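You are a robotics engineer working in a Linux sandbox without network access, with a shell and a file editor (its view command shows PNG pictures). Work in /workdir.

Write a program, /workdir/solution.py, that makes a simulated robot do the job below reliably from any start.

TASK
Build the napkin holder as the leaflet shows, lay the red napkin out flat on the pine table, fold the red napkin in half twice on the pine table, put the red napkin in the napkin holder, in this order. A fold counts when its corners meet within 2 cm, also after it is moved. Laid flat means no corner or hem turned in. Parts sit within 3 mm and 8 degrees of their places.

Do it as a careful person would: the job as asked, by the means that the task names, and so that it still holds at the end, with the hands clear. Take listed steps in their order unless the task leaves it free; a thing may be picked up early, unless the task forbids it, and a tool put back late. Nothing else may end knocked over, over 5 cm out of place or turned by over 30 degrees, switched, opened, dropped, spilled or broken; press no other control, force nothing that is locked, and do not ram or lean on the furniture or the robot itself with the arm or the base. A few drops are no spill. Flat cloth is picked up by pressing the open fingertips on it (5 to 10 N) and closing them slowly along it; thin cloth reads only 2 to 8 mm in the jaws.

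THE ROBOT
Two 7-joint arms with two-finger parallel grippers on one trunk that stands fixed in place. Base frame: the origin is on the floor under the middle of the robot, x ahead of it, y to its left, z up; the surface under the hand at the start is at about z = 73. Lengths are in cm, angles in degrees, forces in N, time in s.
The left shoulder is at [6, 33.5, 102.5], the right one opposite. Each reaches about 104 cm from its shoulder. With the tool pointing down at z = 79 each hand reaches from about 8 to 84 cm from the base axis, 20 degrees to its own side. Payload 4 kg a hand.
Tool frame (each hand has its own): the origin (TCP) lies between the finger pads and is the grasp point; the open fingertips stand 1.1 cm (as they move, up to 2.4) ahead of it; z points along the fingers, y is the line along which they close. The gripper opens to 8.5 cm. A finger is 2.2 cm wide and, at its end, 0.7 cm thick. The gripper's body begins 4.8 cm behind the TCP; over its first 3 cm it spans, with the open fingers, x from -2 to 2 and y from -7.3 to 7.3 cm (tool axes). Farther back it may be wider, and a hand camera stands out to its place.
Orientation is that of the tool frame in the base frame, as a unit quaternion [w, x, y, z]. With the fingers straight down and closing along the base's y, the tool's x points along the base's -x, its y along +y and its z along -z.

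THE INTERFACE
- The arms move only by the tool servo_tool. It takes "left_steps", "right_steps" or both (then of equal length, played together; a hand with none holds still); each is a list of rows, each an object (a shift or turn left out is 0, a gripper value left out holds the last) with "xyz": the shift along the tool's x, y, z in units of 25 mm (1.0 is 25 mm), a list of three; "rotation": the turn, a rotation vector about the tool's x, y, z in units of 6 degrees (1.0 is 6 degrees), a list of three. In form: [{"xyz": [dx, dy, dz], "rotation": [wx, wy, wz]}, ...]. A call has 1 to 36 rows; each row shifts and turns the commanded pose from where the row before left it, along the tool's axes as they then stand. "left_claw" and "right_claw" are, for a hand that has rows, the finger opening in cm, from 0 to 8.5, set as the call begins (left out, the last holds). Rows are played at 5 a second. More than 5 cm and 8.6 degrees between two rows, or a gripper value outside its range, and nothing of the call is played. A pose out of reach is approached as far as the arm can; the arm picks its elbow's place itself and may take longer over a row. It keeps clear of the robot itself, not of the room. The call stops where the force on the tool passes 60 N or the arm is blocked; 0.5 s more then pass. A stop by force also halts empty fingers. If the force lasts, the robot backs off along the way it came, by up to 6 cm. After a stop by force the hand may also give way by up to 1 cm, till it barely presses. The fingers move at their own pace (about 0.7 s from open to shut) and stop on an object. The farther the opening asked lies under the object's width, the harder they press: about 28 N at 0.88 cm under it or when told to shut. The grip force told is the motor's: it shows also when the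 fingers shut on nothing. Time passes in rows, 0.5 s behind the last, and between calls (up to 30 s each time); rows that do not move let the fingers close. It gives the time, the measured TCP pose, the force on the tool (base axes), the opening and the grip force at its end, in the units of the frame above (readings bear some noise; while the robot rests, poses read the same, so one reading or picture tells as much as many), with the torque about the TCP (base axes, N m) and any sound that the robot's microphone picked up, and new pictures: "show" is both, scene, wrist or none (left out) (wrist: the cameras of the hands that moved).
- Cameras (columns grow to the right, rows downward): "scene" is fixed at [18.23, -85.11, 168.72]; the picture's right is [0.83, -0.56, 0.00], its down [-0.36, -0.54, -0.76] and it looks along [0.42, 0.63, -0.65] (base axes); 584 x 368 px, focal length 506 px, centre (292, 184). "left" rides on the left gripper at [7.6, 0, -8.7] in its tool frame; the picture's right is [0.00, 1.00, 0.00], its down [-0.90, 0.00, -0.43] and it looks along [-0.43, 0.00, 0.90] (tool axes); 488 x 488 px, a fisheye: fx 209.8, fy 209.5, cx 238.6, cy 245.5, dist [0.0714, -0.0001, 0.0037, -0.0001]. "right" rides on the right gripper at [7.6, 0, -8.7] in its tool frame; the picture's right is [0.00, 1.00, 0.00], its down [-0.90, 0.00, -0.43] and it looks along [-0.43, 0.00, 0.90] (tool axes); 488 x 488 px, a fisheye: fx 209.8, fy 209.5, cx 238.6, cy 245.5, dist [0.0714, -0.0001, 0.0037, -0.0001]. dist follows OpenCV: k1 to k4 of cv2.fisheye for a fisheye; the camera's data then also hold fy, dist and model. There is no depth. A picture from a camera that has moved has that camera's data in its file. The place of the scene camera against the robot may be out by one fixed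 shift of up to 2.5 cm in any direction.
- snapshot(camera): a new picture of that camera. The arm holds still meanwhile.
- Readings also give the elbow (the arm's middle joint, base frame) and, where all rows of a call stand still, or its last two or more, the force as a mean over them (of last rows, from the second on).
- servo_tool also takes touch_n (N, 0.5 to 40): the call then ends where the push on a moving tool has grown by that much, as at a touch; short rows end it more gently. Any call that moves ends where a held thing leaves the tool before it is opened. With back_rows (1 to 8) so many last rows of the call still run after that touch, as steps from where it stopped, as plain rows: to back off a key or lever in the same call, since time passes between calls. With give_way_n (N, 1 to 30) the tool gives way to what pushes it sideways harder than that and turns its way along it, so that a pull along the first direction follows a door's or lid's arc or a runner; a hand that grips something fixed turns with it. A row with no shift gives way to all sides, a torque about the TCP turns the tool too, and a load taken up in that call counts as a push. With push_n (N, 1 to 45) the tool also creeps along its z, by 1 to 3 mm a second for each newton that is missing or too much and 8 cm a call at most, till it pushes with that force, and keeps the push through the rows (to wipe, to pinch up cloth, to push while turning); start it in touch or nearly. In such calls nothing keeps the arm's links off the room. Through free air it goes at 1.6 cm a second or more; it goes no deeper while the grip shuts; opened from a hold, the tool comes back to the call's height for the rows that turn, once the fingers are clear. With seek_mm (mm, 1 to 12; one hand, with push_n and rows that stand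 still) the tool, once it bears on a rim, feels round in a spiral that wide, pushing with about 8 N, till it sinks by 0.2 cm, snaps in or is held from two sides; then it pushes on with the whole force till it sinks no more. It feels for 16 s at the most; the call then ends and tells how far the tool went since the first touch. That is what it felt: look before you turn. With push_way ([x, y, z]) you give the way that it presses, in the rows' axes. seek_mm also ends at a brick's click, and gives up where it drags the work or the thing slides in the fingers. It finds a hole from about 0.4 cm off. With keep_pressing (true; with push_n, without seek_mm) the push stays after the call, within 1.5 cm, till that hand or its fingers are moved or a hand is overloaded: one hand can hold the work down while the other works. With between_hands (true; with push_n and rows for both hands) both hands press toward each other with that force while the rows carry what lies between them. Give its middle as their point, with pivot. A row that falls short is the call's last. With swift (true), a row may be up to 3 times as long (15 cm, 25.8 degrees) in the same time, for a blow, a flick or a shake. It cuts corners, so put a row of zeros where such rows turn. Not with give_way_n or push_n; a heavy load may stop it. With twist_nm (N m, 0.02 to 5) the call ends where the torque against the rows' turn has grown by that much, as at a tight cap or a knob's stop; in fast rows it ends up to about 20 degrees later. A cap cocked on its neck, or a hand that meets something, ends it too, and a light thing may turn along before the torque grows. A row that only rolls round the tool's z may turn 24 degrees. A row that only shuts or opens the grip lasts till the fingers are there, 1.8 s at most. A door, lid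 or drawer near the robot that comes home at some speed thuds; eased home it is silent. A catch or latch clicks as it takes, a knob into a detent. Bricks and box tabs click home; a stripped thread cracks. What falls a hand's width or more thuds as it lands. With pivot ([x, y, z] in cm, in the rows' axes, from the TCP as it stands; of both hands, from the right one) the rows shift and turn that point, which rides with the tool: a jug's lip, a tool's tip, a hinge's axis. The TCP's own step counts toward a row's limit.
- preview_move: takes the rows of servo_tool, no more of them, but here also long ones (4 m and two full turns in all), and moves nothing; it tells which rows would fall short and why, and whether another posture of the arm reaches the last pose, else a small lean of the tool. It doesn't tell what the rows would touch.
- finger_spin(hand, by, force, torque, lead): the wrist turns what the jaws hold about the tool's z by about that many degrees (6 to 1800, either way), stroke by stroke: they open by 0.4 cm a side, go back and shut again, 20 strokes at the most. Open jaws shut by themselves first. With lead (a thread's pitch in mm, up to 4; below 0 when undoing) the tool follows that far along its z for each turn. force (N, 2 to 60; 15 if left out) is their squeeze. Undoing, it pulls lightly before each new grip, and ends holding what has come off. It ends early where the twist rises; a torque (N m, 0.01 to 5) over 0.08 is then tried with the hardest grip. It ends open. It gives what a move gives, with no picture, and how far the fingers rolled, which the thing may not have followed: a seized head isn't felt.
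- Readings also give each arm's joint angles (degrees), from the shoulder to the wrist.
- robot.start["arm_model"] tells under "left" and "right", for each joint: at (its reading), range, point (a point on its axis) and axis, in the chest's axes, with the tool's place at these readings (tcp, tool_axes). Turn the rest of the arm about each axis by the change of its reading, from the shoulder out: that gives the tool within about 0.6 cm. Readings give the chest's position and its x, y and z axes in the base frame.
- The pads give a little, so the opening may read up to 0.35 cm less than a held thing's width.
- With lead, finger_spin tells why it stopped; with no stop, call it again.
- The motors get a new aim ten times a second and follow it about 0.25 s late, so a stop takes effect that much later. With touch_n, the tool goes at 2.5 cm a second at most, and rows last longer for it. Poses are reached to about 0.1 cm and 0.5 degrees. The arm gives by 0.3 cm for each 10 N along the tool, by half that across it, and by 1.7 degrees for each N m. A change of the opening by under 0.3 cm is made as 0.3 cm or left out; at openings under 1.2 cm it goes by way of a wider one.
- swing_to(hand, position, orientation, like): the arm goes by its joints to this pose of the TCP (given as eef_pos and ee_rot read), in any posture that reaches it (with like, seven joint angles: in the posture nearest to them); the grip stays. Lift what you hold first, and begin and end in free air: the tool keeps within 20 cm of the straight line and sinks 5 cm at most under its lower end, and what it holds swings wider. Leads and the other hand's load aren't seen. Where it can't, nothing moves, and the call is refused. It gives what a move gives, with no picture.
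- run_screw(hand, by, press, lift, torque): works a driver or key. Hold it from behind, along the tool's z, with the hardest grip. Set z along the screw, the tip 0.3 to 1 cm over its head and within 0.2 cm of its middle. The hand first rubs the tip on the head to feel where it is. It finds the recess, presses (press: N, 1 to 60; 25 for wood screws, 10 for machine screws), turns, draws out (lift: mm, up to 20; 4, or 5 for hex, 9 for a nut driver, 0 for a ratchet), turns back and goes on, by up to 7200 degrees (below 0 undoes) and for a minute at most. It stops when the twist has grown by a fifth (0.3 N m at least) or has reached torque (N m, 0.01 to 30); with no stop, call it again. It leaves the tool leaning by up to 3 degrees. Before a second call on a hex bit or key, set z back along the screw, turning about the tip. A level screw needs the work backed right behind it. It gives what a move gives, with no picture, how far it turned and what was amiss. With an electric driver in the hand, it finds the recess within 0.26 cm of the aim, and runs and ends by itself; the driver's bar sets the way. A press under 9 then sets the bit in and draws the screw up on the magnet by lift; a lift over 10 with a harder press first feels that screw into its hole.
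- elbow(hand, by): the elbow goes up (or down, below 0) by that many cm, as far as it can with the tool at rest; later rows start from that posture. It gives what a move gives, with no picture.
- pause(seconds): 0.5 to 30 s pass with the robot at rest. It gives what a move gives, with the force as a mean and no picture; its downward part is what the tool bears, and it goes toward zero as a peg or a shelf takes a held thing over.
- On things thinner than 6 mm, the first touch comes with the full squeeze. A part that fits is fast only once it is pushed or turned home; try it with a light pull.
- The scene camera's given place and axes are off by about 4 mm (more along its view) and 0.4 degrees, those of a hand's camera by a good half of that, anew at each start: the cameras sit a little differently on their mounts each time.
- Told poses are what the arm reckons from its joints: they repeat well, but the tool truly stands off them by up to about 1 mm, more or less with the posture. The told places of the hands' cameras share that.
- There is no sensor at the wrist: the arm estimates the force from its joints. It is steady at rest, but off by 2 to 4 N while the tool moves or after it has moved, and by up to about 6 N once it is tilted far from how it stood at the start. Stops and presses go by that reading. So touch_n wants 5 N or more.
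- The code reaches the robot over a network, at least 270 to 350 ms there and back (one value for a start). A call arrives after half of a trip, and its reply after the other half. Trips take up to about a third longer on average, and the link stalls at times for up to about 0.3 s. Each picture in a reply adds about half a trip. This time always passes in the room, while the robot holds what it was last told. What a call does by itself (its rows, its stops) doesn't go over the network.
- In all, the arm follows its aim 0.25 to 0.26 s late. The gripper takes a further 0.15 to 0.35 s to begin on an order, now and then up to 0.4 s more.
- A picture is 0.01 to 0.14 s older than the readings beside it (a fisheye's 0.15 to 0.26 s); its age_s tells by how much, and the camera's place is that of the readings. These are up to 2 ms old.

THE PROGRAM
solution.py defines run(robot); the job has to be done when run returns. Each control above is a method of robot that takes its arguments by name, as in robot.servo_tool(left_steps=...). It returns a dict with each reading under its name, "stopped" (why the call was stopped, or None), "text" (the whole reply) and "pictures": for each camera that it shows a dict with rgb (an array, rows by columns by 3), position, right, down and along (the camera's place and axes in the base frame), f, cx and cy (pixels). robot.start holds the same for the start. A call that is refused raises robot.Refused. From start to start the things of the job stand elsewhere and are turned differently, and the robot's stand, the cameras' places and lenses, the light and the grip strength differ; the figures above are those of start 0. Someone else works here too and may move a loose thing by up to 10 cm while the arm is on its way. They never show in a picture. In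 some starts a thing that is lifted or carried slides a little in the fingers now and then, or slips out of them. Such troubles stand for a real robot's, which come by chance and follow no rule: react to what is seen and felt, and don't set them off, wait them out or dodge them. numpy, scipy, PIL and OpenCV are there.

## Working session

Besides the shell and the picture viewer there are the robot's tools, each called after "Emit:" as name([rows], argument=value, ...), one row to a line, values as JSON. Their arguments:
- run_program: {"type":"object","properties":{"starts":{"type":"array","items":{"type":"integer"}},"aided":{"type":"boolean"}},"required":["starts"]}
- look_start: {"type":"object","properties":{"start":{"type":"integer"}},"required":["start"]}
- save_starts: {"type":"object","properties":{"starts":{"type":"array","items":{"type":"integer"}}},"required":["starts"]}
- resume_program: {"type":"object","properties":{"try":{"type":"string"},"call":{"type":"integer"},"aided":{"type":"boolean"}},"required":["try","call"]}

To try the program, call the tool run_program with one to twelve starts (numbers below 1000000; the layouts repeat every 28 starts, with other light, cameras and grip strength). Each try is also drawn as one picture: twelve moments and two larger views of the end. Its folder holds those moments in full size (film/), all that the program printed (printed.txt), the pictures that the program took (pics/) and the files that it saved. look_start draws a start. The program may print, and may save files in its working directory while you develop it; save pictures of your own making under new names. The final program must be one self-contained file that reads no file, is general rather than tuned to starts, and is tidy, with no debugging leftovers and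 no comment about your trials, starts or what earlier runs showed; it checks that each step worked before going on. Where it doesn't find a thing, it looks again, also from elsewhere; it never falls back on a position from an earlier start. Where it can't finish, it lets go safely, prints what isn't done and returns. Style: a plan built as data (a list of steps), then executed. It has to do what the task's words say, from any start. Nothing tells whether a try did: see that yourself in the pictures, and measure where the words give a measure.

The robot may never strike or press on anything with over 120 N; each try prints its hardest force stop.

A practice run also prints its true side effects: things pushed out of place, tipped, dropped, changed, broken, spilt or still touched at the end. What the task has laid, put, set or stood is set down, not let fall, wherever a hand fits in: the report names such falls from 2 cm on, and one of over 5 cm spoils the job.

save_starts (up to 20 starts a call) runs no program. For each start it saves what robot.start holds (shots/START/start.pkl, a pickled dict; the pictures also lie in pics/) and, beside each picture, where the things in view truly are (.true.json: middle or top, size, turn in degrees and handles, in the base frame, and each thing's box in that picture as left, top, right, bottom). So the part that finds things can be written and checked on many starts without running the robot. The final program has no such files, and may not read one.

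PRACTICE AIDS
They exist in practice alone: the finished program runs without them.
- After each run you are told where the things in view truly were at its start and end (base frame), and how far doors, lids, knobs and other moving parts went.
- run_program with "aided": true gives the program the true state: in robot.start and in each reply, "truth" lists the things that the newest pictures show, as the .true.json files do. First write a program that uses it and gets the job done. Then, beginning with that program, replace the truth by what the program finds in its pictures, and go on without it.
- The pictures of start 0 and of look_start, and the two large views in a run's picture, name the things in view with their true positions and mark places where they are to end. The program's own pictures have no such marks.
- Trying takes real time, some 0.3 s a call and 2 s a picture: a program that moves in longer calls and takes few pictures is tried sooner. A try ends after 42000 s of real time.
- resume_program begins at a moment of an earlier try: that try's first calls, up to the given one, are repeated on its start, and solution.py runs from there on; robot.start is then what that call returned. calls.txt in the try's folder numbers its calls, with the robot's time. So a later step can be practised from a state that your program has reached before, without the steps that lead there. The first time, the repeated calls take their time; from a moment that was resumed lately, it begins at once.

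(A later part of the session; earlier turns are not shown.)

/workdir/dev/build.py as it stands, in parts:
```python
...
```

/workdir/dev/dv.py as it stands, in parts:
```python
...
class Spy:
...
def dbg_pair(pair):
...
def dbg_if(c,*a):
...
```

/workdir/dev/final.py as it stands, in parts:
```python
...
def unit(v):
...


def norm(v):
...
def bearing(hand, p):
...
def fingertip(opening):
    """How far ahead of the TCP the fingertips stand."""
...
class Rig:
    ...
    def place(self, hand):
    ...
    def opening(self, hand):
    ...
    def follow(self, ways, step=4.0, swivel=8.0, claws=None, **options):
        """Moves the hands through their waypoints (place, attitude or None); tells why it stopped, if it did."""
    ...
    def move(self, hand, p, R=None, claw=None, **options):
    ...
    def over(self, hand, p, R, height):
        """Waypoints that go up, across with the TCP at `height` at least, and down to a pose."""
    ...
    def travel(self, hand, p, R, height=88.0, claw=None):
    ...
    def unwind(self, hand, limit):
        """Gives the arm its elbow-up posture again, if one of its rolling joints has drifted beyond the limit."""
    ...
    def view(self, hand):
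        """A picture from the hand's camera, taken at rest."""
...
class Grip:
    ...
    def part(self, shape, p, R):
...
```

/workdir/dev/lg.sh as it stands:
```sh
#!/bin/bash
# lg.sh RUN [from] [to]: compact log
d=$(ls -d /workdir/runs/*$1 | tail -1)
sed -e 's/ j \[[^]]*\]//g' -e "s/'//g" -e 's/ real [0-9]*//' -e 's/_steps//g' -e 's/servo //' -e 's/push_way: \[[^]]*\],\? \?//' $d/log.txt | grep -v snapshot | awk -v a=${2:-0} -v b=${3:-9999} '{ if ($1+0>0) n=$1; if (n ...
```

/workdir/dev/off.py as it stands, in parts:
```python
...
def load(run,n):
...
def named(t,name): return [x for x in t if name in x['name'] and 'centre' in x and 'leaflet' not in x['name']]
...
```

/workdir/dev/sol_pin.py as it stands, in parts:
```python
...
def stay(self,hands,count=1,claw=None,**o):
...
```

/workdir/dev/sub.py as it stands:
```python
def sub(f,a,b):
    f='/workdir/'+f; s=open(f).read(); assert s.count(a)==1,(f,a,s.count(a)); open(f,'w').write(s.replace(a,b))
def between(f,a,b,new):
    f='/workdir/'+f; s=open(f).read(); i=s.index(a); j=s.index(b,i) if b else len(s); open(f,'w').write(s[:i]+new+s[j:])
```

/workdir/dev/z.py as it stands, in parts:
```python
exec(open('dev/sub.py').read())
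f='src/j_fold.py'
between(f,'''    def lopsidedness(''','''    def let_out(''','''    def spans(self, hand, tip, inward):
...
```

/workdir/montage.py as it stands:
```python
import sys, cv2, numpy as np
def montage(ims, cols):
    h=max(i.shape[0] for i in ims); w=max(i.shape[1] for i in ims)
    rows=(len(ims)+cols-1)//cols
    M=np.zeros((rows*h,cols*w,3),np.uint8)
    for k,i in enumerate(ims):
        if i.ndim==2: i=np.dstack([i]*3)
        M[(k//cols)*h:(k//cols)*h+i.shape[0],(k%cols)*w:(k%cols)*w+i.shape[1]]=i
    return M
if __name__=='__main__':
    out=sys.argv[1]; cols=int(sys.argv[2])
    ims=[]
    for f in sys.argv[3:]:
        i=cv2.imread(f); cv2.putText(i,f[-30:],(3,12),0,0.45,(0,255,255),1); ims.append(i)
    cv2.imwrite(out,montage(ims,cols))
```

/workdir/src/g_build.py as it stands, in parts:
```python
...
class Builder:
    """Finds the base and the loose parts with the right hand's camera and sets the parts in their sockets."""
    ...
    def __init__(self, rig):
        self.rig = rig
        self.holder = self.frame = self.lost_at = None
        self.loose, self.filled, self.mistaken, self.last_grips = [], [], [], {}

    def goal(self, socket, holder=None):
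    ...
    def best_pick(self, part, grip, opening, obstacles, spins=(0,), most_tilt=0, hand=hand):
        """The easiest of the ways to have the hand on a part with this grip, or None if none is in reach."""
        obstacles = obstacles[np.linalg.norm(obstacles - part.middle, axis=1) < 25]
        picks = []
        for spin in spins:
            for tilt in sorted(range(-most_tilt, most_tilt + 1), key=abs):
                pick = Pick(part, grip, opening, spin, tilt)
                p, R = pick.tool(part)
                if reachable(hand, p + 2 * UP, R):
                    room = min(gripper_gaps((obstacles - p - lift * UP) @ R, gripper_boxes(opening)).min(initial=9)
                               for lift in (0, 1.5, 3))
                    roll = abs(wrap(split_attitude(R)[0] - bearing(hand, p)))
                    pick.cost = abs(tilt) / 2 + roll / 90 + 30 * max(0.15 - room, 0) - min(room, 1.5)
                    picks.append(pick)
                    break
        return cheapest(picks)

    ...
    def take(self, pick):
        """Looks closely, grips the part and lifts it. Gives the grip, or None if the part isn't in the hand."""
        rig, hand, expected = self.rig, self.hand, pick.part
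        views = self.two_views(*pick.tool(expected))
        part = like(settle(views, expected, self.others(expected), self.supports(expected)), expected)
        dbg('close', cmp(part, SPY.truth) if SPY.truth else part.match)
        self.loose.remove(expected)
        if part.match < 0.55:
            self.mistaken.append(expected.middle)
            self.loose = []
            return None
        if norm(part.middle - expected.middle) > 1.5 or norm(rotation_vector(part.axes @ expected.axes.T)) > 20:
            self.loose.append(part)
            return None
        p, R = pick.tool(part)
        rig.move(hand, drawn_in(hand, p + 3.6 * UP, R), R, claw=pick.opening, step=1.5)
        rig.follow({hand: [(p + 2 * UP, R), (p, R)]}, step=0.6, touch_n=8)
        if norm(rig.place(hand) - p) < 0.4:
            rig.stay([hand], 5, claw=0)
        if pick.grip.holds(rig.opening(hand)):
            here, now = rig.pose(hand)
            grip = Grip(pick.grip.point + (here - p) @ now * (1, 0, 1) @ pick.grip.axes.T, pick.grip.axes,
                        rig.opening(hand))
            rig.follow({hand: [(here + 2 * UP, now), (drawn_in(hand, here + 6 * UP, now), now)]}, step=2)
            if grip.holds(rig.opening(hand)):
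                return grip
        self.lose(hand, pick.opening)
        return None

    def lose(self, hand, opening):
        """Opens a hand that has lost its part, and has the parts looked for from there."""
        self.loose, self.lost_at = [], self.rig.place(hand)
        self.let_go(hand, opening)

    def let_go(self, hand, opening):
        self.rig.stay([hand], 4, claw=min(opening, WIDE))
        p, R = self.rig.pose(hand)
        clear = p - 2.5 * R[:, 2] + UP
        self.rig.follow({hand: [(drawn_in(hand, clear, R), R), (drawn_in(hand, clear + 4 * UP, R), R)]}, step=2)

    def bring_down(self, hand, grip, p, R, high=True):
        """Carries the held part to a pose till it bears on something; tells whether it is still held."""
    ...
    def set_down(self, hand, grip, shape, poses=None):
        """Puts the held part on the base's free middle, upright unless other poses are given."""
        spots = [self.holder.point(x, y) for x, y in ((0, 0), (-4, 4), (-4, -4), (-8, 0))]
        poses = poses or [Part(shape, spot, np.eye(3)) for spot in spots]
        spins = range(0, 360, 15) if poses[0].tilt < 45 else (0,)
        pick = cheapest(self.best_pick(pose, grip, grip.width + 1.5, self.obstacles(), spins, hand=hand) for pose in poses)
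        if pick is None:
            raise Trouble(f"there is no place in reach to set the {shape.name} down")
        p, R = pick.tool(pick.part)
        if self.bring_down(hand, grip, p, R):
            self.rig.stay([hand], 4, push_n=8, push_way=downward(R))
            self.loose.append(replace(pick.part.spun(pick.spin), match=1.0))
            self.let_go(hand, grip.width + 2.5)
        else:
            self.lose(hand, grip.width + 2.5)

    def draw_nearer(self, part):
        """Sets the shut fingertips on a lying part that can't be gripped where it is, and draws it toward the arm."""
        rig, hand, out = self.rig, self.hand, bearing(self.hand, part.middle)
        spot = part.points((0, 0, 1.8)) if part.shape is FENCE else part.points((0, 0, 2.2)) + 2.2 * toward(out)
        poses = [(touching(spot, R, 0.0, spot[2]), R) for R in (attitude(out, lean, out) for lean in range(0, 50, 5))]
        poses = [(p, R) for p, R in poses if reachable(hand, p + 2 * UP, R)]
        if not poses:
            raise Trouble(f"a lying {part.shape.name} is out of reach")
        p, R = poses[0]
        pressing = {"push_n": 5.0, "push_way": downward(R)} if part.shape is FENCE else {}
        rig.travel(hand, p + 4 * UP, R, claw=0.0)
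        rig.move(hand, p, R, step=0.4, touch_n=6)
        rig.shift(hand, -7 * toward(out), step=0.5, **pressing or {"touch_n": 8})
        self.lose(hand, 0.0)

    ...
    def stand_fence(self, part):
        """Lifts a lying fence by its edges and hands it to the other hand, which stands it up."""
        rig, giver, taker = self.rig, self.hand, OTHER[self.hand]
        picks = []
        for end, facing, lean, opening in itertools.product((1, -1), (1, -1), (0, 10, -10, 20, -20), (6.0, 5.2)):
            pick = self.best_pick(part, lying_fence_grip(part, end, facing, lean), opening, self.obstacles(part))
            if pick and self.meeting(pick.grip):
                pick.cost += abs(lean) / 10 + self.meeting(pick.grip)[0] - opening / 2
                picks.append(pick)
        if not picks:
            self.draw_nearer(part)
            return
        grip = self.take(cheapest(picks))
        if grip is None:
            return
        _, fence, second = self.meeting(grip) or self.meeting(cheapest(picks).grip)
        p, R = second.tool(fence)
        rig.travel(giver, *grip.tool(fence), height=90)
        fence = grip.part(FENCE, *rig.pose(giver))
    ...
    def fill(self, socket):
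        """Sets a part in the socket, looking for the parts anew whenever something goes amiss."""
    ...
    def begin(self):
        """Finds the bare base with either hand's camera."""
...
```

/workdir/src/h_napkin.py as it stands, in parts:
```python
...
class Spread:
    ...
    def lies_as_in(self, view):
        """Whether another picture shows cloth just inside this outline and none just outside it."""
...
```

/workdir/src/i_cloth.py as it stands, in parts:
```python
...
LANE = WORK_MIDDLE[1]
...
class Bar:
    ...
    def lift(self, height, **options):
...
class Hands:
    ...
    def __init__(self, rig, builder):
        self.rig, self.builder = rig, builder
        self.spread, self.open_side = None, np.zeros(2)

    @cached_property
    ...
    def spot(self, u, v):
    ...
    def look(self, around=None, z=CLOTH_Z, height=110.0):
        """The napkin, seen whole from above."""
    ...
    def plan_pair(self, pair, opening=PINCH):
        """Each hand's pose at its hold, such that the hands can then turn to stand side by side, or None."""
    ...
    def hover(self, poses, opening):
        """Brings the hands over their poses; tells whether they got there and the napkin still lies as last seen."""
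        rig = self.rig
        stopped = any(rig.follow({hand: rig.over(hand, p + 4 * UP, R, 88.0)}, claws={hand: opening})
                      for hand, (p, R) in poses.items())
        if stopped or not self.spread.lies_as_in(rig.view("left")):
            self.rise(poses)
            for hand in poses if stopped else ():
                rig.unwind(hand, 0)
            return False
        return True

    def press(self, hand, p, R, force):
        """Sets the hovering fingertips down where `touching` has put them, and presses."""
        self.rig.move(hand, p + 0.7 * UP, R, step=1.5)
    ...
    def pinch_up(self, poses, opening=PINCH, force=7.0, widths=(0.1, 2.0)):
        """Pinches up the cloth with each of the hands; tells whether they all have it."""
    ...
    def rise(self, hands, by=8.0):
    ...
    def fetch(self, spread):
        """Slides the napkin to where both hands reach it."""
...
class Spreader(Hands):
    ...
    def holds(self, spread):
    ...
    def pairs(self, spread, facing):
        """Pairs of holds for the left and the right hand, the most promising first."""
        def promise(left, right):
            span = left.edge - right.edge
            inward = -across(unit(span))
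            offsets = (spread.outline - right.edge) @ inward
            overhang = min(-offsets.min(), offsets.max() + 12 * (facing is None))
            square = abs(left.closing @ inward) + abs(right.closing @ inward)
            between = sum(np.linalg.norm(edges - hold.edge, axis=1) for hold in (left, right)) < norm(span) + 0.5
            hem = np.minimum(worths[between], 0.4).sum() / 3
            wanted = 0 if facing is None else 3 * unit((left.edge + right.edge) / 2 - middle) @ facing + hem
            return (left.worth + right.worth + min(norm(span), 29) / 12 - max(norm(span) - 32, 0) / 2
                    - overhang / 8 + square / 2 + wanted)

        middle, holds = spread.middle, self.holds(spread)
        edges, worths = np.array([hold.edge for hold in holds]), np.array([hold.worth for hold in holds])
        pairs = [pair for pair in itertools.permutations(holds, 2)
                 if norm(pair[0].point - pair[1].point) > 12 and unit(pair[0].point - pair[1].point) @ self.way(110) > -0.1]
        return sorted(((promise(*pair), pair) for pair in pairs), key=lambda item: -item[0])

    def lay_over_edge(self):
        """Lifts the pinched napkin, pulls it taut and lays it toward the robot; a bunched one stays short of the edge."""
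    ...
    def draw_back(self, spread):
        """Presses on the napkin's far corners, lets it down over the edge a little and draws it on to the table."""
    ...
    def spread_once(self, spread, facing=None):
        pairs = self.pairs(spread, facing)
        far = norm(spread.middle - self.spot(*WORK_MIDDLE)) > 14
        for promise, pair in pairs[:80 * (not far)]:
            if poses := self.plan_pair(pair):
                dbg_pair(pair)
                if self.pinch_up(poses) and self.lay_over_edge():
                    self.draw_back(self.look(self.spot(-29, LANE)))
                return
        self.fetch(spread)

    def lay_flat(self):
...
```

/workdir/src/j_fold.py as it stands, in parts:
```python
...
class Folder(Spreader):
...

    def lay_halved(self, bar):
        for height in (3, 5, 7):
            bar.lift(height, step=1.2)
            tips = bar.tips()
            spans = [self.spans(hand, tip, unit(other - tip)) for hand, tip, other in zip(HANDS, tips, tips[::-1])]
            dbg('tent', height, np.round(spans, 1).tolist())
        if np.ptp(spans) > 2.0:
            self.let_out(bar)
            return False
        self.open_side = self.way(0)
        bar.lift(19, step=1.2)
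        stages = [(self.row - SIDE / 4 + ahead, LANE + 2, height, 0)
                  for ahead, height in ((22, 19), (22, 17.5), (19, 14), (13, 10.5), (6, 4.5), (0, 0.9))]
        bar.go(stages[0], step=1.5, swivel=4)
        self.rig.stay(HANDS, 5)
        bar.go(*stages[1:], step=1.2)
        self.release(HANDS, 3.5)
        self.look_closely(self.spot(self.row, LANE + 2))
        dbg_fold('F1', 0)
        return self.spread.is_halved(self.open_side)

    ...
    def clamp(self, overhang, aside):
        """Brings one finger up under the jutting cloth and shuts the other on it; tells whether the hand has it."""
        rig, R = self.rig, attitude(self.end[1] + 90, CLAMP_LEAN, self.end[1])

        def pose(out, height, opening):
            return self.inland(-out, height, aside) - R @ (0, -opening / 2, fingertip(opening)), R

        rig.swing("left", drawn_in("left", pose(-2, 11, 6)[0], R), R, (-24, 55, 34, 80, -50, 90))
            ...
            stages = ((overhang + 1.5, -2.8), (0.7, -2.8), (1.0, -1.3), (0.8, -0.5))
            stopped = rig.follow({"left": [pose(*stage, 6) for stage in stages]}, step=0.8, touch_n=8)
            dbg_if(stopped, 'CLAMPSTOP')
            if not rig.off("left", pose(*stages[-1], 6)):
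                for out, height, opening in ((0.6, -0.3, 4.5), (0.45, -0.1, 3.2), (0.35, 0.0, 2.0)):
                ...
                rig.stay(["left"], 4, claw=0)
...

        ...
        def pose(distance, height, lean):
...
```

```bash
cd /workdir && python - <<'EOF'
exec(open('dev/sub.py').read())
f='src/i_cloth.py'
sub(f,'''        rig = self.rig
        stopped = any(rig.follow({hand: rig.over(hand, p + 4 * UP, R, 88.0)}, claws={hand: opening})
                      for hand, (p, R) in poses.items())
        if stopped or not self.spread.lies_as_in(rig.view("left")):
            self.rise(poses)
            for hand in poses if stopped else ():
                rig.unwind(hand, 0)
            return False
        return True
''','''        rig = self.rig
        for order in (poses.items(), reversed(poses.items())):
            if not any(rig.travel(hand, p + 4 * UP, R, height=86.5, claw=opening) for hand, (p, R) in order):
                if self.spread.lies_as_in(rig.view("left")):
                    return True
                self.rise(poses)
                break
            self.rise(poses)
            for hand in poses:
                rig.unwind(hand, 0)
        return False
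''')
sub(f,'''        self.spread, self.open_side = None, np.zeros(2)
''','''        self.spread, self.open_side, self.missed = None, np.zeros(2), []
''')
sub(f,'''        return sorted(((promise(*pair), pair) for pair in pairs), key=lambda item: -item[0])
''','''        for missed in self.missed:
            pairs = [pair for pair in pairs
                     if max(norm(new.point - old.point) for new, old in zip(pair, missed)) > 1.2 * len(self.missed)]
        return sorted(pairs, key=lambda pair: -promise(*pair))
''')
sub(f,'''"""Pairs of holds for the left and the right hand, the most promising first."""''','''"""Pairs of holds for the left and the right hand, the most promising first, without those just missed."""''')
sub(f,'''        for promise, pair in pairs[:80 * (not far)]:
            if poses := self.plan_pair(pair):
                dbg_pair(pair)
                if self.pinch_up(poses) and self.lay_over_edge():
                    self.draw_back(self.look(self.spot(-29, LANE)))
                return
        self.fetch(spread)
''','''        for pair in pairs[:80 * (not far)]:
            if poses := self.plan_pair(pair):
                dbg_pair(pair)
                self.missed = [] if self.pinch_up(poses) else self.missed + [pair]
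                if not self.missed and self.lay_over_edge():
                    self.draw_back(self.look(self.spot(-29, LANE)))
                return
        self.missed = []
        self.fetch(spread)
''')
f='src/j_fold.py'
sub(f,'''    def lay_halved(self, bar):
        for height in (3, 5, 7):
            bar.lift(height, step=1.2)
            tips = bar.tips()
            spans = [self.spans(hand, tip, unit(other - tip)) for hand, tip, other in zip(HANDS, tips, tips[::-1])]
            dbg('tent', height, np.round(spans, 1).tolist())
        if np.ptp(spans) > 2.0:
''','''    def lay_halved(self, bar):
        """Lifts the pinched crease and, if the halves hang from it evenly, lays them down toward the robot."""
        bar.lift(7, step=1.0)
        tips = bar.tips()
        spans = [self.spans(hand, tip, unit(other - tip)) for hand, tip, other in zip(HANDS, tips, tips[::-1])]
        dbg('tent', 7, np.round(spans, 1).tolist())
        if np.ptp(spans) > 1.4:
''')
sub(f,'''            stopped = rig.follow({"left": [pose(*stage, 6) for stage in stages]}, step=0.8, touch_n=8)
            dbg_if(stopped, 'CLAMPSTOP')
''','''            rig.follow({"left": [pose(*stage, 6) for stage in stages]}, step=0.8, touch_n=8)
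''')
EOF
grep -h "tent 7" runs/069*/log.txt | cut -c7-; grep -h "F1" runs/069*/log.txt | cut -c7-150; cat dev/sol_build.py; grep -n "holder" runs/069_start1084/log.txt | cut -c1-110 | head -30
```

```text
tent 7 [[10.8, 10.6], [10.6, 10.9]]
tent 7 [[10.8, 10.7], [10.4, 10.7]]
tent 7 [[10.6, 10.7], [10.6, 11.1]]
tent 7 [[11.0, 10.8], [10.4, 11.2]]
tent 7 [[10.9, 10.8], [10.4, 10.9]]
tent 7 [[10.8, 10.7], [10.8, 10.8]]
tent 7 [[10.9, 10.7], [10.5, 10.7]]
tent 7 [[10.6, 10.8], [10.8, 11.0]]
tent 7 [[10.6, 10.7], [10.5, 11.1]]
tent 7 [[11.0, 10.8], [10.9, 10.8]]
F1 337 0-3 0.3 -0.1 0.0 | 1-2 0.3 0.2 0.1 top 74.3 w [8.5, 3.53]
F1 289 0-3 0.2 0.1 0.3 | 1-2 0.6 0.2 0.1 top 74.2 w [8.53, 3.47]
F1 542 0-3 0.6 0.4 0.3 | 1-2 1.4 1.0 0.0 top 75.3 w [8.52, 3.48]
F1 306 0-3 0.3 0.4 0.0 | 1-2 0.3 0.3 0.1 top 74.3 w [8.52, 3.48]
F1 287 0-3 -0.0 0.1 0.4 | 1-2 0.4 0.5 0.1 top 73.7 w [8.51, 3.47]
F1 278 0-3 0.1 0.3 0.0 | 1-2 0.4 0.4 0.0 top 74.2 w [8.53, 3.51]
F1 286 0-3 0.4 0.2 0.0 | 1-2 0.5 0.4 0.0 top 74.3 w [8.53, 3.49]
F1 315 0-3 0.2 0.2 0.8 | 1-2 0.5 0.6 0.0 top 74.2 w [8.47, 3.53]
F1 316 0-3 0.2 0.3 0.1 | 1-2 0.7 0.7 0.0 top 74.3 w [8.5, 3.53]
F1 300 0-3 -0.3 -0.3 1.3 | 1-2 0.5 0.2 0.1 top 74.4 w [8.51, 3.51]
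exec(open('/workdir/dev/off.py').read())
def run(robot):
    global SPY
    SPY=spy=Spy(robot); rig=Rig(spy); b=Builder(rig)
    rig.follow({'left':[PARK['left']],'right':[([55,-18,97],attitude(15,15,15))]})
    b.find_holder()
    try:
        for s in [*SLOTS,*HOLES]: b.fill(s)
    except Trouble as e: print(e)
    rig.look_down('right',b.holder.point(-8,0,105))
    if spy.truth:
        h=named(spy.truth,'napkin holder')[0]; H=Holder(np.array(h['centre'][:2]),h['yaw']+90)
        print('SEATED',sum(abs(t['foot_top_z'][0]-75)<0.15 and t['tilt']<3 for t in named(spy.truth,'fence')+named(spy.truth,'tree')))
2:   >> STEP find the holder's base
10:   >> find holder 0.91 [ 0.35 -0.18  0.08 -0.19 -0.25 -0.09] [70.89 -9.92]
18:   >> find holder 0.97 [-0.04 -0.26  0.02 -0.17  0.16 -0.01] [70.79 -9.9 ]
43:   >> holder [ 0.22  0.05 -0.03] 0.96
55:   >> holder [0.24 0.23 0.12] 0.33
60:   >> find holder 0.94 [-0.04 -0.26  0.02 -0.17  0.16 -0.01] [70.33 -9.97]
67:   >> holder [ 0.07 -0.12 -0.05] 0.77
79:   >> holder [ 0.27 -0.52  1.36] 0.85
106:   >> holder [0.13 0.21 0.78] 0.75
136:   >> holder [-0.09  0.03  0.06] 0.97
166:   >> holder [-0.08 -0.05  0.14] 0.99
197:   >> holder [ 0.2  -0.04 -0.  ] 1.0
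228:   >> holder [-0.13 -0.04  0.2 ] 1.0
259:   >> holder [ 0.17  0.19 -0.15] 0.87
290:   >> holder [-0.11 -0.01  0.  ] 0.77
303:   >> STEP see that the holder is complete
308:   >> find holder 0.93 [-0.04 -0.26  0.02 -0.17  0.16 -0.01] [ 67.28 -11.97]
452:   >> STEP put the napkin in the holder
492:   >> find holder 0.98 [-0.04 -0.26  0.02 -0.17  0.16 -0.01] [ 67.29 -12.  ]
509:   >> STEP see that the holder is still complete
515:   >> find holder 0.98 [-0.04 -0.26  0.02 -0.17  0.16 -0.01] [ 67.29 -11.98]
```

```bash
cd /workdir && grep "inserted" runs/069_start1084/log.txt | cut -c7-90; python - <<'EOF'
exec(open('/workdir/dev/off.py').read())
last=None
for f in sorted(glob.glob('runs/069_start1084/pic_*.pkl')):
    h=named(pickle.load(open(f,'rb'))[1],'napkin holder')
    if h:
        c=np.r_[h[0]['centre'][:2],h[0]['yaw']]
        if last is None or norm(c[:2]-last[:2])>0.15: print(f[-7:-4],c,end=' | '); last=c
print()
for d in sorted(glob.glob('runs/069_*')+glob.glob('runs/051_*')+glob.glob('runs/048_*')+glob.glob('runs/046_*')):
    fs=sorted(glob.glob(d+'/pic_*.pkl')); cs=[]
    for seq in (fs,fs[::-1]):
        for f in seq:
            h=named(pickle.load(open(f,'rb'))[1] or [],'napkin holder')
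            if h: cs.append(np.array(h[0]['centre'][:2])); break
    if len(cs)==2 and norm(cs[0]-cs[1])>1.5: print(d[5:],int(d.split('start')[1])%28,cs[0],np.round(cs[1]-cs[0],1),round(norm(cs[0]-cs[1]),1))
EOF
```

```text
inserted drawn 3.4 [0.32 0.   0.79] None
inserted drawn 3.0 [0.32 0.03 0.68] None
inserted drawn 0.4 [0.22 0.21 0.61] None
inserted drawn 0.2 [ 0.03  0.   -0.02] None
inserted drawn 0.0 [ 0.01 -0.02 -0.01] None
inserted drawn 0.0 [0.06 0.03 0.  ] None
inserted drawn 0.0 [ 0.05 -0.01 -0.03] None
inserted drawn 0.0 [-0.01 -0.1   0.13] None
inserted drawn 0.0 [-0.01 -0.02  0.01] None
inserted drawn 0.0 [-0.05 -0.03  0.05] None
001 [ 70.7  -9.8 -85. ] | 043 [ 70.3  -9.9 -85. ] | 061 [ 67.6 -11.  -83. ] | 072 [ 67.4 -10.8 -83. ] | 090 [ 67.1 -11.  -83. ] | 112 [ 67.2 -11.2 -82. ] | 134 [ 67.3 -11.5 -82. ] | 158 [ 67.2 -11.7 -83. ] | 182 [ 67.3 -11.9 -83. ] | 
046_start13 13 [68.1  1. ] [-1.5 -0.3] 1.5
046_start20 20 [70.7 -9.8] [-3.3 -0.9] 3.4
046_start22 22 [ 72.1 -11.5] [-1.3 -1.1] 1.7
048_start292 12 [ 69.9 -11.6] [-2.9  0.2] 2.9
048_start295 15 [69.5 -4.5] [-2.3 -2.1] 3.1
051_start1021 13 [68.1  1. ] [-1.6 -0.6] 1.7
069_start1084 20 [70.7 -9.8] [-3.4 -2.1] 4.0
```

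```bash
cd /workdir && python - <<'EOF'
exec(open('dev/sub.py').read())
f='src/g_build.py'
sub(f,'''        self.loose, self.filled, self.mistaken, self.last_grips = [], [], [], {}
''','''        self.loose, self.filled, self.mistaken, self.missed, self.last_grips = [], [], [], [], {}
''')
sub(f,'''                    pick.cost = abs(tilt) / 2 + roll / 90 + 30 * max(0.15 - room, 0) - min(room, 1.5)
''','''                    missed = sum(norm((p - place)[:2]) < 1.2 for place in self.missed)
                    pick.cost = abs(tilt) / 2 + roll / 90 + 30 * max(0.15 - room, 0) - min(room, 1.5) + missed
''')
sub(f,'''        rig.follow({hand: [(p + 2 * UP, R), (p, R)]}, step=0.6, touch_n=8)
        if norm(rig.place(hand) - p) < 0.4:
            rig.stay([hand], 5, claw=0)
''','''        flat = part.shape is FENCE and part.tilt > 45
        rig.follow({hand: [(p + 2 * UP, R), (p, R)]}, step=0.6, touch_n=8)
        p = self.feel_ground(p, R, pick) if flat else p
        if norm(rig.place(hand) - p) < 0.4:
            rig.stay([hand], 5, claw=(pick.grip.width - 1.2) * flat)
''')
sub(f,'''            if grip.holds(rig.opening(hand)):
                return grip
        self.lose(hand, pick.opening)
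        return None
''','''            if grip.holds(rig.opening(hand)):
                self.missed = []
                return grip
        self.missed.append(p)
        self.lose(hand, pick.opening)
        return None

    def feel_ground(self, p, R, pick):
        """Feels for the surface beside a flat part, and goes to where the fingers shut just clear of it."""
        rig, hand = self.rig, self.hand
        if rig.place(hand)[2] < p[2] + 0.3:
            rig.move(hand, p + 0.3 * UP, R)
            rig.move(hand, p - 1.9 * UP, R, step=0.25, touch_n=7)
        p = at(p, min(rig.place(hand)[2] + fingertip(pick.grip.width) - fingertip(pick.opening) + 0.1, p[2] + 1.3))
        rig.move(hand, p, R)
        return p
''')
sub(f,'''        rig, hand, out = self.rig, self.hand, bearing(self.hand, part.middle)
''','''        rig, hand, out, self.missed = self.rig, self.hand, bearing(self.hand, part.middle), []
''')
sub(f,'''        if pick is None:
            self.draw_nearer(part)''','''        if pick is None or len(self.missed) > 2:
            self.draw_nearer(part)''')
sub(f,'''        if not picks:
            self.draw_nearer(part)''','''        if not picks or len(self.missed) > 2:
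            self.draw_nearer(part)''')
EOF
grep -n "def dev_builder" -A22 dev/dv.py; sed -n 80,86p runs/069_start1072/calls.txt | cut -c1-100; python - <<'EOF'
exec(open('/workdir/dev/off.py').read())
import json
for s in range(28):
    T=[]
    for f in glob.glob(f'/workdir/shots/{s}/**/*.true.json',recursive=True):
        j=json.load(open(f)); T+=j if isinstance(j,list) else j.get('things',[])
    if s==0: print({x['name'] for x in T})
EOF
```

```text
67:def dev_builder(rig,spy,built=False):
68-    b=Builder(rig); rig.call('snapshot',camera='scene'); h=[t for t in spy.truth if t['name']=='napkin holder' and 'centre' in t][0]
69-    b.holder=b.frame=Holder(np.array(h['centre'][:2]),h['yaw']+90)
70-    if not built: rig.follow({'right':[PARK['right']]}); b.find_holder('left')
71-    b.filled=[*SLOTS,*HOLES]; globals()['FRAME']=b.frame
72-    return b
73-def dbg_scene(tag):
74-    if not SPY or not SPY.truth: return
75-    SPY.snapshot(camera='scene'); r=SPY.reading; c=SPY.corners(); o=[]
76-    for h in HANDS:
77-        w,x,y,z=r[h+'_ee_rot']; R=Rotation.from_quat([x,y,z,w]).as_matrix(); l=(c-r[h+'_eef_pos'])@R-(0,0,2.45); k=np.linalg.norm(l,axis=1).argmin(); o+=[int(k),np.round(l[k],1).tolist()]
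78-    dbg(tag,SPY.n,*o,'z',c[:,2].tolist())
79-def corner_errors(c):
80-    """each corner's distance from the square that the best three (or two) fit"""
81-    best=None
82-    for k in range(4):
83-        w=unit((c[(k+1)%4]-c[k])[:2]); m=(c[k]+c[(k+1)%4])[:2]/2; n=across(w); n=n*np.sign((c.mean(0)[:2]-m)@n)
84-        q=np.roll([m-w*SIDE/2,m+w*SIDE/2,m+w*SIDE/2+n*SIDE,m-w*SIDE/2+n*SIDE],k,0); e=np.linalg.norm(np.c_[q,[73.1]*4]-c,axis=1)
85-        if best is None or e.sum()<best.sum(): best=e
86-    return np.round(best,1).tolist()
87-def fold_state():
88-    c=SPY.corners(); l=np.c_[FRAME.local(c),c[:,2]-73]; D=np.linalg.norm(c[:,None]-c,axis=-1); f=lambda a:' '.join(f'{x:.1f}' for x in a)
89-    if D.max()<15: m=l.mean(0)*(1,1,0); return f'max {D.max():.1f} at {f(m[:2])} : '+' | '.join(f(x) for x in l-m)
80 176.2 s servo_tool
81 178.2 s servo_tool
82 178.4 s snapshot
83 180.4 s servo_tool
84 180.7 s snapshot
85 185.1 s servo_tool
86 185.4 s snapshot
{'long picket fence', 'red napkin', 'turned green tree', 'brown project board', 'napkin holder', 'pine table'}
```

```bash
cd /workdir && sed -i 's/- fingertip(pick.opening) + 0.1, p\[2\] + 1.3))/- fingertip(pick.opening) + 0.05, p[2] + 1.3))/' src/g_build.py && cat > solution.py <<'EOF'
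exec(open('/workdir/dev/off.py').read())
def run(robot):
    global SPY
    SPY=spy=Spy(robot)
    spy.start=dict(robot.start); spy.start['pictures']={h:spy.snapshot(camera=h)['pictures'][h] for h in HANDS}
    rig=Rig(spy); b=Builder(rig); b.filled=['back','left']
    b.begin(); print(b.fill('right'))
EOF
sed -n 4,30p dev/dv.py | cut -c1-200
```

```text
class Spy:
    def __init__(s,robot):
        s._r=robot; s.start=robot.start; s.Refused=robot.Refused; s.truth=robot.start.get('truth'); s.n=0; s.t0=time.time(); s.f=open('log.txt','w')
        for c in HANDS:
            if c not in s.start['pictures']: s.start['pictures'][c]=s.snapshot(camera=c)['pictures'][c]
    def say(s,*a): print(*a,file=s.f,flush=True)
    def things(s,name): return [t for t in s.truth or [] if name in t['name']]
    def nap(s): return s.things('red napkin')[0]
    def corners(s): return np.array(s.nap()['own_corners'])
    def __getattr__(s,name):
        def f(**kw):
            r=getattr(s._r,name)(**kw); s.n+=1
            if r.get('truth'):
                names={t['name'] for t in r['truth']}
                s.truth=r['truth']+[t for t in s.truth or [] if t['name'] not in names]
            hs=[h for h in HANDS if h+'_steps' in kw or kw.get('hand')==h]
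            o={k:(len(v) if k.endswith('steps') else np.round(v,2).tolist() if not isinstance(v,(str,bool)) else v) for k,v in kw.items()}
            if 'left_eef_pos' in r: s.reading=r
            if 'clock' in r:
                s.say(s.n,name[:5],o,'t',r['clock'],'real',round(time.time()-s.t0),(r['stopped'] or '')[:90],*[f"| {h[0]} {r[h+'_eef_pos']} w {r[h+'_width']} g {r[h+'_grip_force']} F {r[h+'_contact_fo
            else: s.say(s.n,name,o,r['text'][:200])
            if r['pictures']:
                s.last=r['pictures']
                for c,p in r['pictures'].items():
                    if c!='scene' and 'left_eef_pos' in r:
                        w,x,y,z=r[c+'_ee_rot']; p['tool']=(np.array(r[c+'_eef_pos']),Rotation.from_quat([x,y,z,w]).as_matrix()); p['opening']=r[c+'_width']
                pickle.dump((r['pictures'],r.get('truth')),open(f'pic_{s.n:03d}.pkl','wb'))
```

Emit:
resume_program(try="069_start1072", call=83, aided=true)

```text
start 1072: the program ran to its end; ended at 370 s after 87 calls; force stops 0; side effects: none; picture: runs/070_start1072/film.png
truly, at the start (base frame, cm): napkin holder middle [66.1, -6.8, 75.0], turned -89.0 degrees; long picket fence middle [76.5, -41.9, 73.6], turned 163.0 degrees; long picket fence middle [63.2, -43.1, 75.1], turned -17.0 degrees; long picket fence middle [66.4, -27.4, 76.3], turned -113.0 degrees; turned green tree middle [74.7, -31.6, 77.4], turned 13.0 degrees; turned green tree middle [60.3, -33.5, 77.4], turned 37.0 degrees; turned green tree middle [45.5, -32.0, 76.2], turned 172.0 degrees; turned green tree middle [54.9, -24.3, 77.4], turned -127.0 degrees; red napkin middle [71.9, 26.6, 74.7], its own corners [[75.7, 28.3, 73.0], [77.5, 20.5, 73.1], [70.6, 19.1, 73.0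], [63.1, 38.8, 73.1]], 35% lying open; pine table top [63.5, -28.2, 73.0], turned -89.0 degrees; napkin holder top [66.1, -6.8, 75.8], turned -89.0 degrees; brown project board middle [66.3, -15.1, 73.6], turned -89.0 degrees; green t-shirt middle [77.1, -64.8, 76.3], its own corners (two of the hem, then the upper outer ends) [[70.6, -65.6, 73.1], [75.4, -65.0, 73.1], [80.7, -74.7, 73.1], [71.6, -57.6, 73.1]], the middle of its top edge [85.0, -65.9, 73.2], 19% lying open
truly, at the end (base frame, cm): napkin holder middle [65.7, -7.0, 75.0], turned -89.0 degrees; long picket fence middle [66.0, -18.2, 77.1], turned 1.0 degrees; long picket fence middle [77.0, -6.8, 77.1], turned 91.0 degrees; long picket fence middle [65.5, 4.2, 77.1], turned -179.0 degrees; turned green tree middle [74.7, -31.6, 77.4], turned 13.0 degrees; turned green tree middle [60.3, -33.5, 77.4], turned 37.0 degrees; turned green tree middle [45.5, -32.0, 76.2], turned 172.0 degrees; turned green tree middle [54.9, -24.3, 77.4], turned -127.0 degrees; red napkin middle [71.9, 26.6, 74.7], its own corners [[75.7, 28.3, 73.0], [77.5, 20.5, 73.1], [70.6, 19.1, 73.0], [63.1, 38.8, 73.1]], 35% lying open; pine table top [63.5, -28.2, 73.0], turned -89.0 degrees; napkin holder top [65.7, -7.0, 75.8], turned -89.0 degrees; brown project board middle [66.3, -15.1, 73.6], turned -89.0 degrees; napkin holder leaflet middle [92.8, -14.5, 86.3], turned -89.0 degrees; carton leaflet middle [66.6, 78.2, 86.3], turned -89.0 degrees
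True
```

```bash
cd /workdir; W=230 bash dev/lg.sh 070_start1072 18 66 | sed 's/ T \[.*//' | grep -v "claw: 8.5"; cat dev/pre.py | head -20; ls runs/069_start1082/mount.npy
```

```text
   >> survey [-0.1, 0.0, 0.0] y0 t0/0 m0.78 [0.1, 0.1, 0.0] y0 t0/0 m0.78 [0.1, 0.1, 0.0] y0 t0/0 m0.77 [0.1, 0.2, 0.0] y0 t0/0 m0.70 [-0.0, 0.0, 0.0] y-0 t97/97 m0.81
   >> close [-0.0, -0.0, 0.0] y0 t97/97 m0.83
29 {right: 6, right_claw: 6.0} t 245.5  | r [72.2, -40.76, 79.59] w 6.0 g 0.1 F [-2.1, -0.7, 1.4]
30 {right: 7, touch_n: 8} t 247.8  | r [72.16, -40.94, 75.93] w 6.03 g 0.3 F [-0.4, -0.3, 4.4]
31 {right: 1} t 248.9  | r [72.14, -40.77, 76.1] w 6.0 g 0.0 F [-0.1, -0.7, 0.7]
32 {right: 9, touch_n: 7} t 250.6 stopped in row 5 (right hand): the force on the tool changed by as much as was asked; the  | r [72.23, -40.93, 75.92] w 6.0 g 0.0 F [0.8, 2.4, 2.2]
33 {right: 1} t 251.7  | r [72.03, -40.84, 76.2] w 6.0 g 0.0 F [2.2, 0.6, 1.7]
34 {right: 5, right_claw: 3.0} t 254.0  | r [72.07, -40.84, 76.48] w 3.0 g 0.0 F [-0.4, 0.9, 5.5]
35 {right: 4, right_claw: 6.0} t 256.3  | r [72.04, -40.88, 76.27] w 6.0 g 0.0 F [0.3, 1.8, 2.3]
36 {right: 5} t 258.1  | r [71.17, -40.85, 83.66] w 6.0 g 0.0 F [0.8, 1.5, -1.8]
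   >> survey [-0.1, -0.1, -0.0] y0 t0/0 m0.78 [0.2, 0.0, 0.0] y0 t0/0 m0.76 [0.2, 0.1, 0.0] y0 t0/0 m0.76 [-0.0, -0.1, 0.0] y0 t97/97 m0.84
   >> close [-0.1, -0.2, 0.0] y0 t97/97 m0.82
47 {right: 6, right_claw: 6.0} t 280.6  | r [72.06, -41.36, 79.44] w 6.0 g 0.0 F [-0.2, 2.3, 1.9]
48 {right: 7, touch_n: 8} t 282.8  | r [72.09, -41.51, 75.89] w 6.0 g 0.1 F [0.9, -0.7, 3.0]
49 {right: 1} t 283.8  | r [72.03, -41.54, 76.19] w 6.0 g 0.1 F [-0.2, 2.1, 0.6]
50 {right: 9, touch_n: 7} t 285.5 stopped in row 4 (right hand): the force on the tool changed by as much as was asked; the  | r [72.07, -41.49, 75.54] w 6.0 g 0.5 F [0.8, 1.5, 3.1]
51 {right: 1} t 286.6  | r [72.03, -41.51, 75.95] w 6.0 g 0.0 F [0.2, 0.2, 0.1]
52 {right: 5, right_claw: 3.0} t 288.9  | r [72.08, -41.53, 75.89] w 4.2 g 37.0 F [0.4, 1.9, 1.5]
53 {right: 5} t 290.8  | r [72.11, -41.56, 81.93] w 4.2 g 37.0 F [0.8, 1.6, 0.8]
54 {right: 27} t 297.0  | r [61.82, -7.53, 91.25] w 4.2 g 36.8 F [-2.4, 1.2, 2.1]
55 {left: 15, left_claw: 3.0} t 300.8  | l [63.19, 5.61, 95.97] w 3.0 g 0.0 F [-0.4, 0.3, 2.8]
56 {left: 14, touch_n: 8} t 304.8  | l [61.21, -0.33, 91.0] w 3.0 g 0.1 F [0.1, 0.5, 0.9]
57 {left: 5, left_claw: 0.0} t 307.2  | l [61.2, -0.3, 91.03] w 0.6 g 35.5 F [0.2, -0.3, 2.5]
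58 {right: 4, right_claw: 6.5} t 309.3  | r [61.81, -7.59, 91.25] w 6.48 g 0.1 F [-0.8, 2.1, 2.0]
59 {right: 24} t 315.1  | r [47.95, -34.94, 99.99] w 6.48 g 0.0 F [-0.4, 2.4, 1.3]
60 {left: 8} t 317.8  | l [60.3, -9.6, 84.46] w 0.6 g 35.5 F [0.9, -2.3, 3.3]
61 {left: 9, touch_n: 8} t 320.4  | l [60.31, -9.5, 80.02] w 0.6 g 35.8 F [1.3, -3.1, 3.8]
62 {push_n: 8, left: 4} t 322.1  | l [60.33, -9.51, 80.0] w 0.6 g 35.2 F [-0.6, -2.1, 8.5]
63 {left: 4, left_claw: 3.2} t 324.6  | l [60.41, -9.51, 80.01] w 3.21 g 0.1 F [0.1, -2.2, 2.4]
64 {left: 5} t 326.4  | l [59.35, -8.54, 86.83] w 3.21 g 0.0 F [1.3, -1.0, 2.1]
65 {left: 17} t 330.8  | l [44.89, 44.94, 101.87] w 3.21 g 0.1 F [1.5, -0.4, 1.2]
   >> right lean 0 3.1 180 0 0 0
# pre.py RUN_start:n ... : flat top view before, and top view after, each fold
import cv2,sys,glob
sys.path.insert(0,'/workdir'); from montage import montage
a,b=[],[]
for w in sys.argv[1:]:
    r,n=w.split(':'); fs=sorted(glob.glob(f'/workdir/runs/*{r}/top_*.png')); fs=[f for f in fs if f.split('/')[-2]==fs[-1].split('/')[-2]]
    k=[int(f[-7:-4]) for f in fs].index(int(n)); a.append(cv2.imread(fs[k-1])[30:-30,30:-30]); b.append(cv2.imread(fs[k])[30:-30,30:-30]); cv2.putText(a[-1],w,(3,14),0,0.5,(0,255,255),1)
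cv2.imwrite('/workdir/v/a.png',montage(a+b,len(a)))
runs/069_start1082/mount.npy
```

```bash
cd /workdir && cp dev/sol_full.py solution.py && python dev/build.py; cat dev/fs.sh
```

```text
unused [] long [] 2156 lines
#!/bin/bash
# fs.sh RUNPREFIX [pattern]: fold states
for d in /workdir/runs/$1*; do echo ${d##*/}; grep -h ">>.* top .* w " $d/log.txt | grep "${2:-.}" | cut -c7-${W:-150}; done
```

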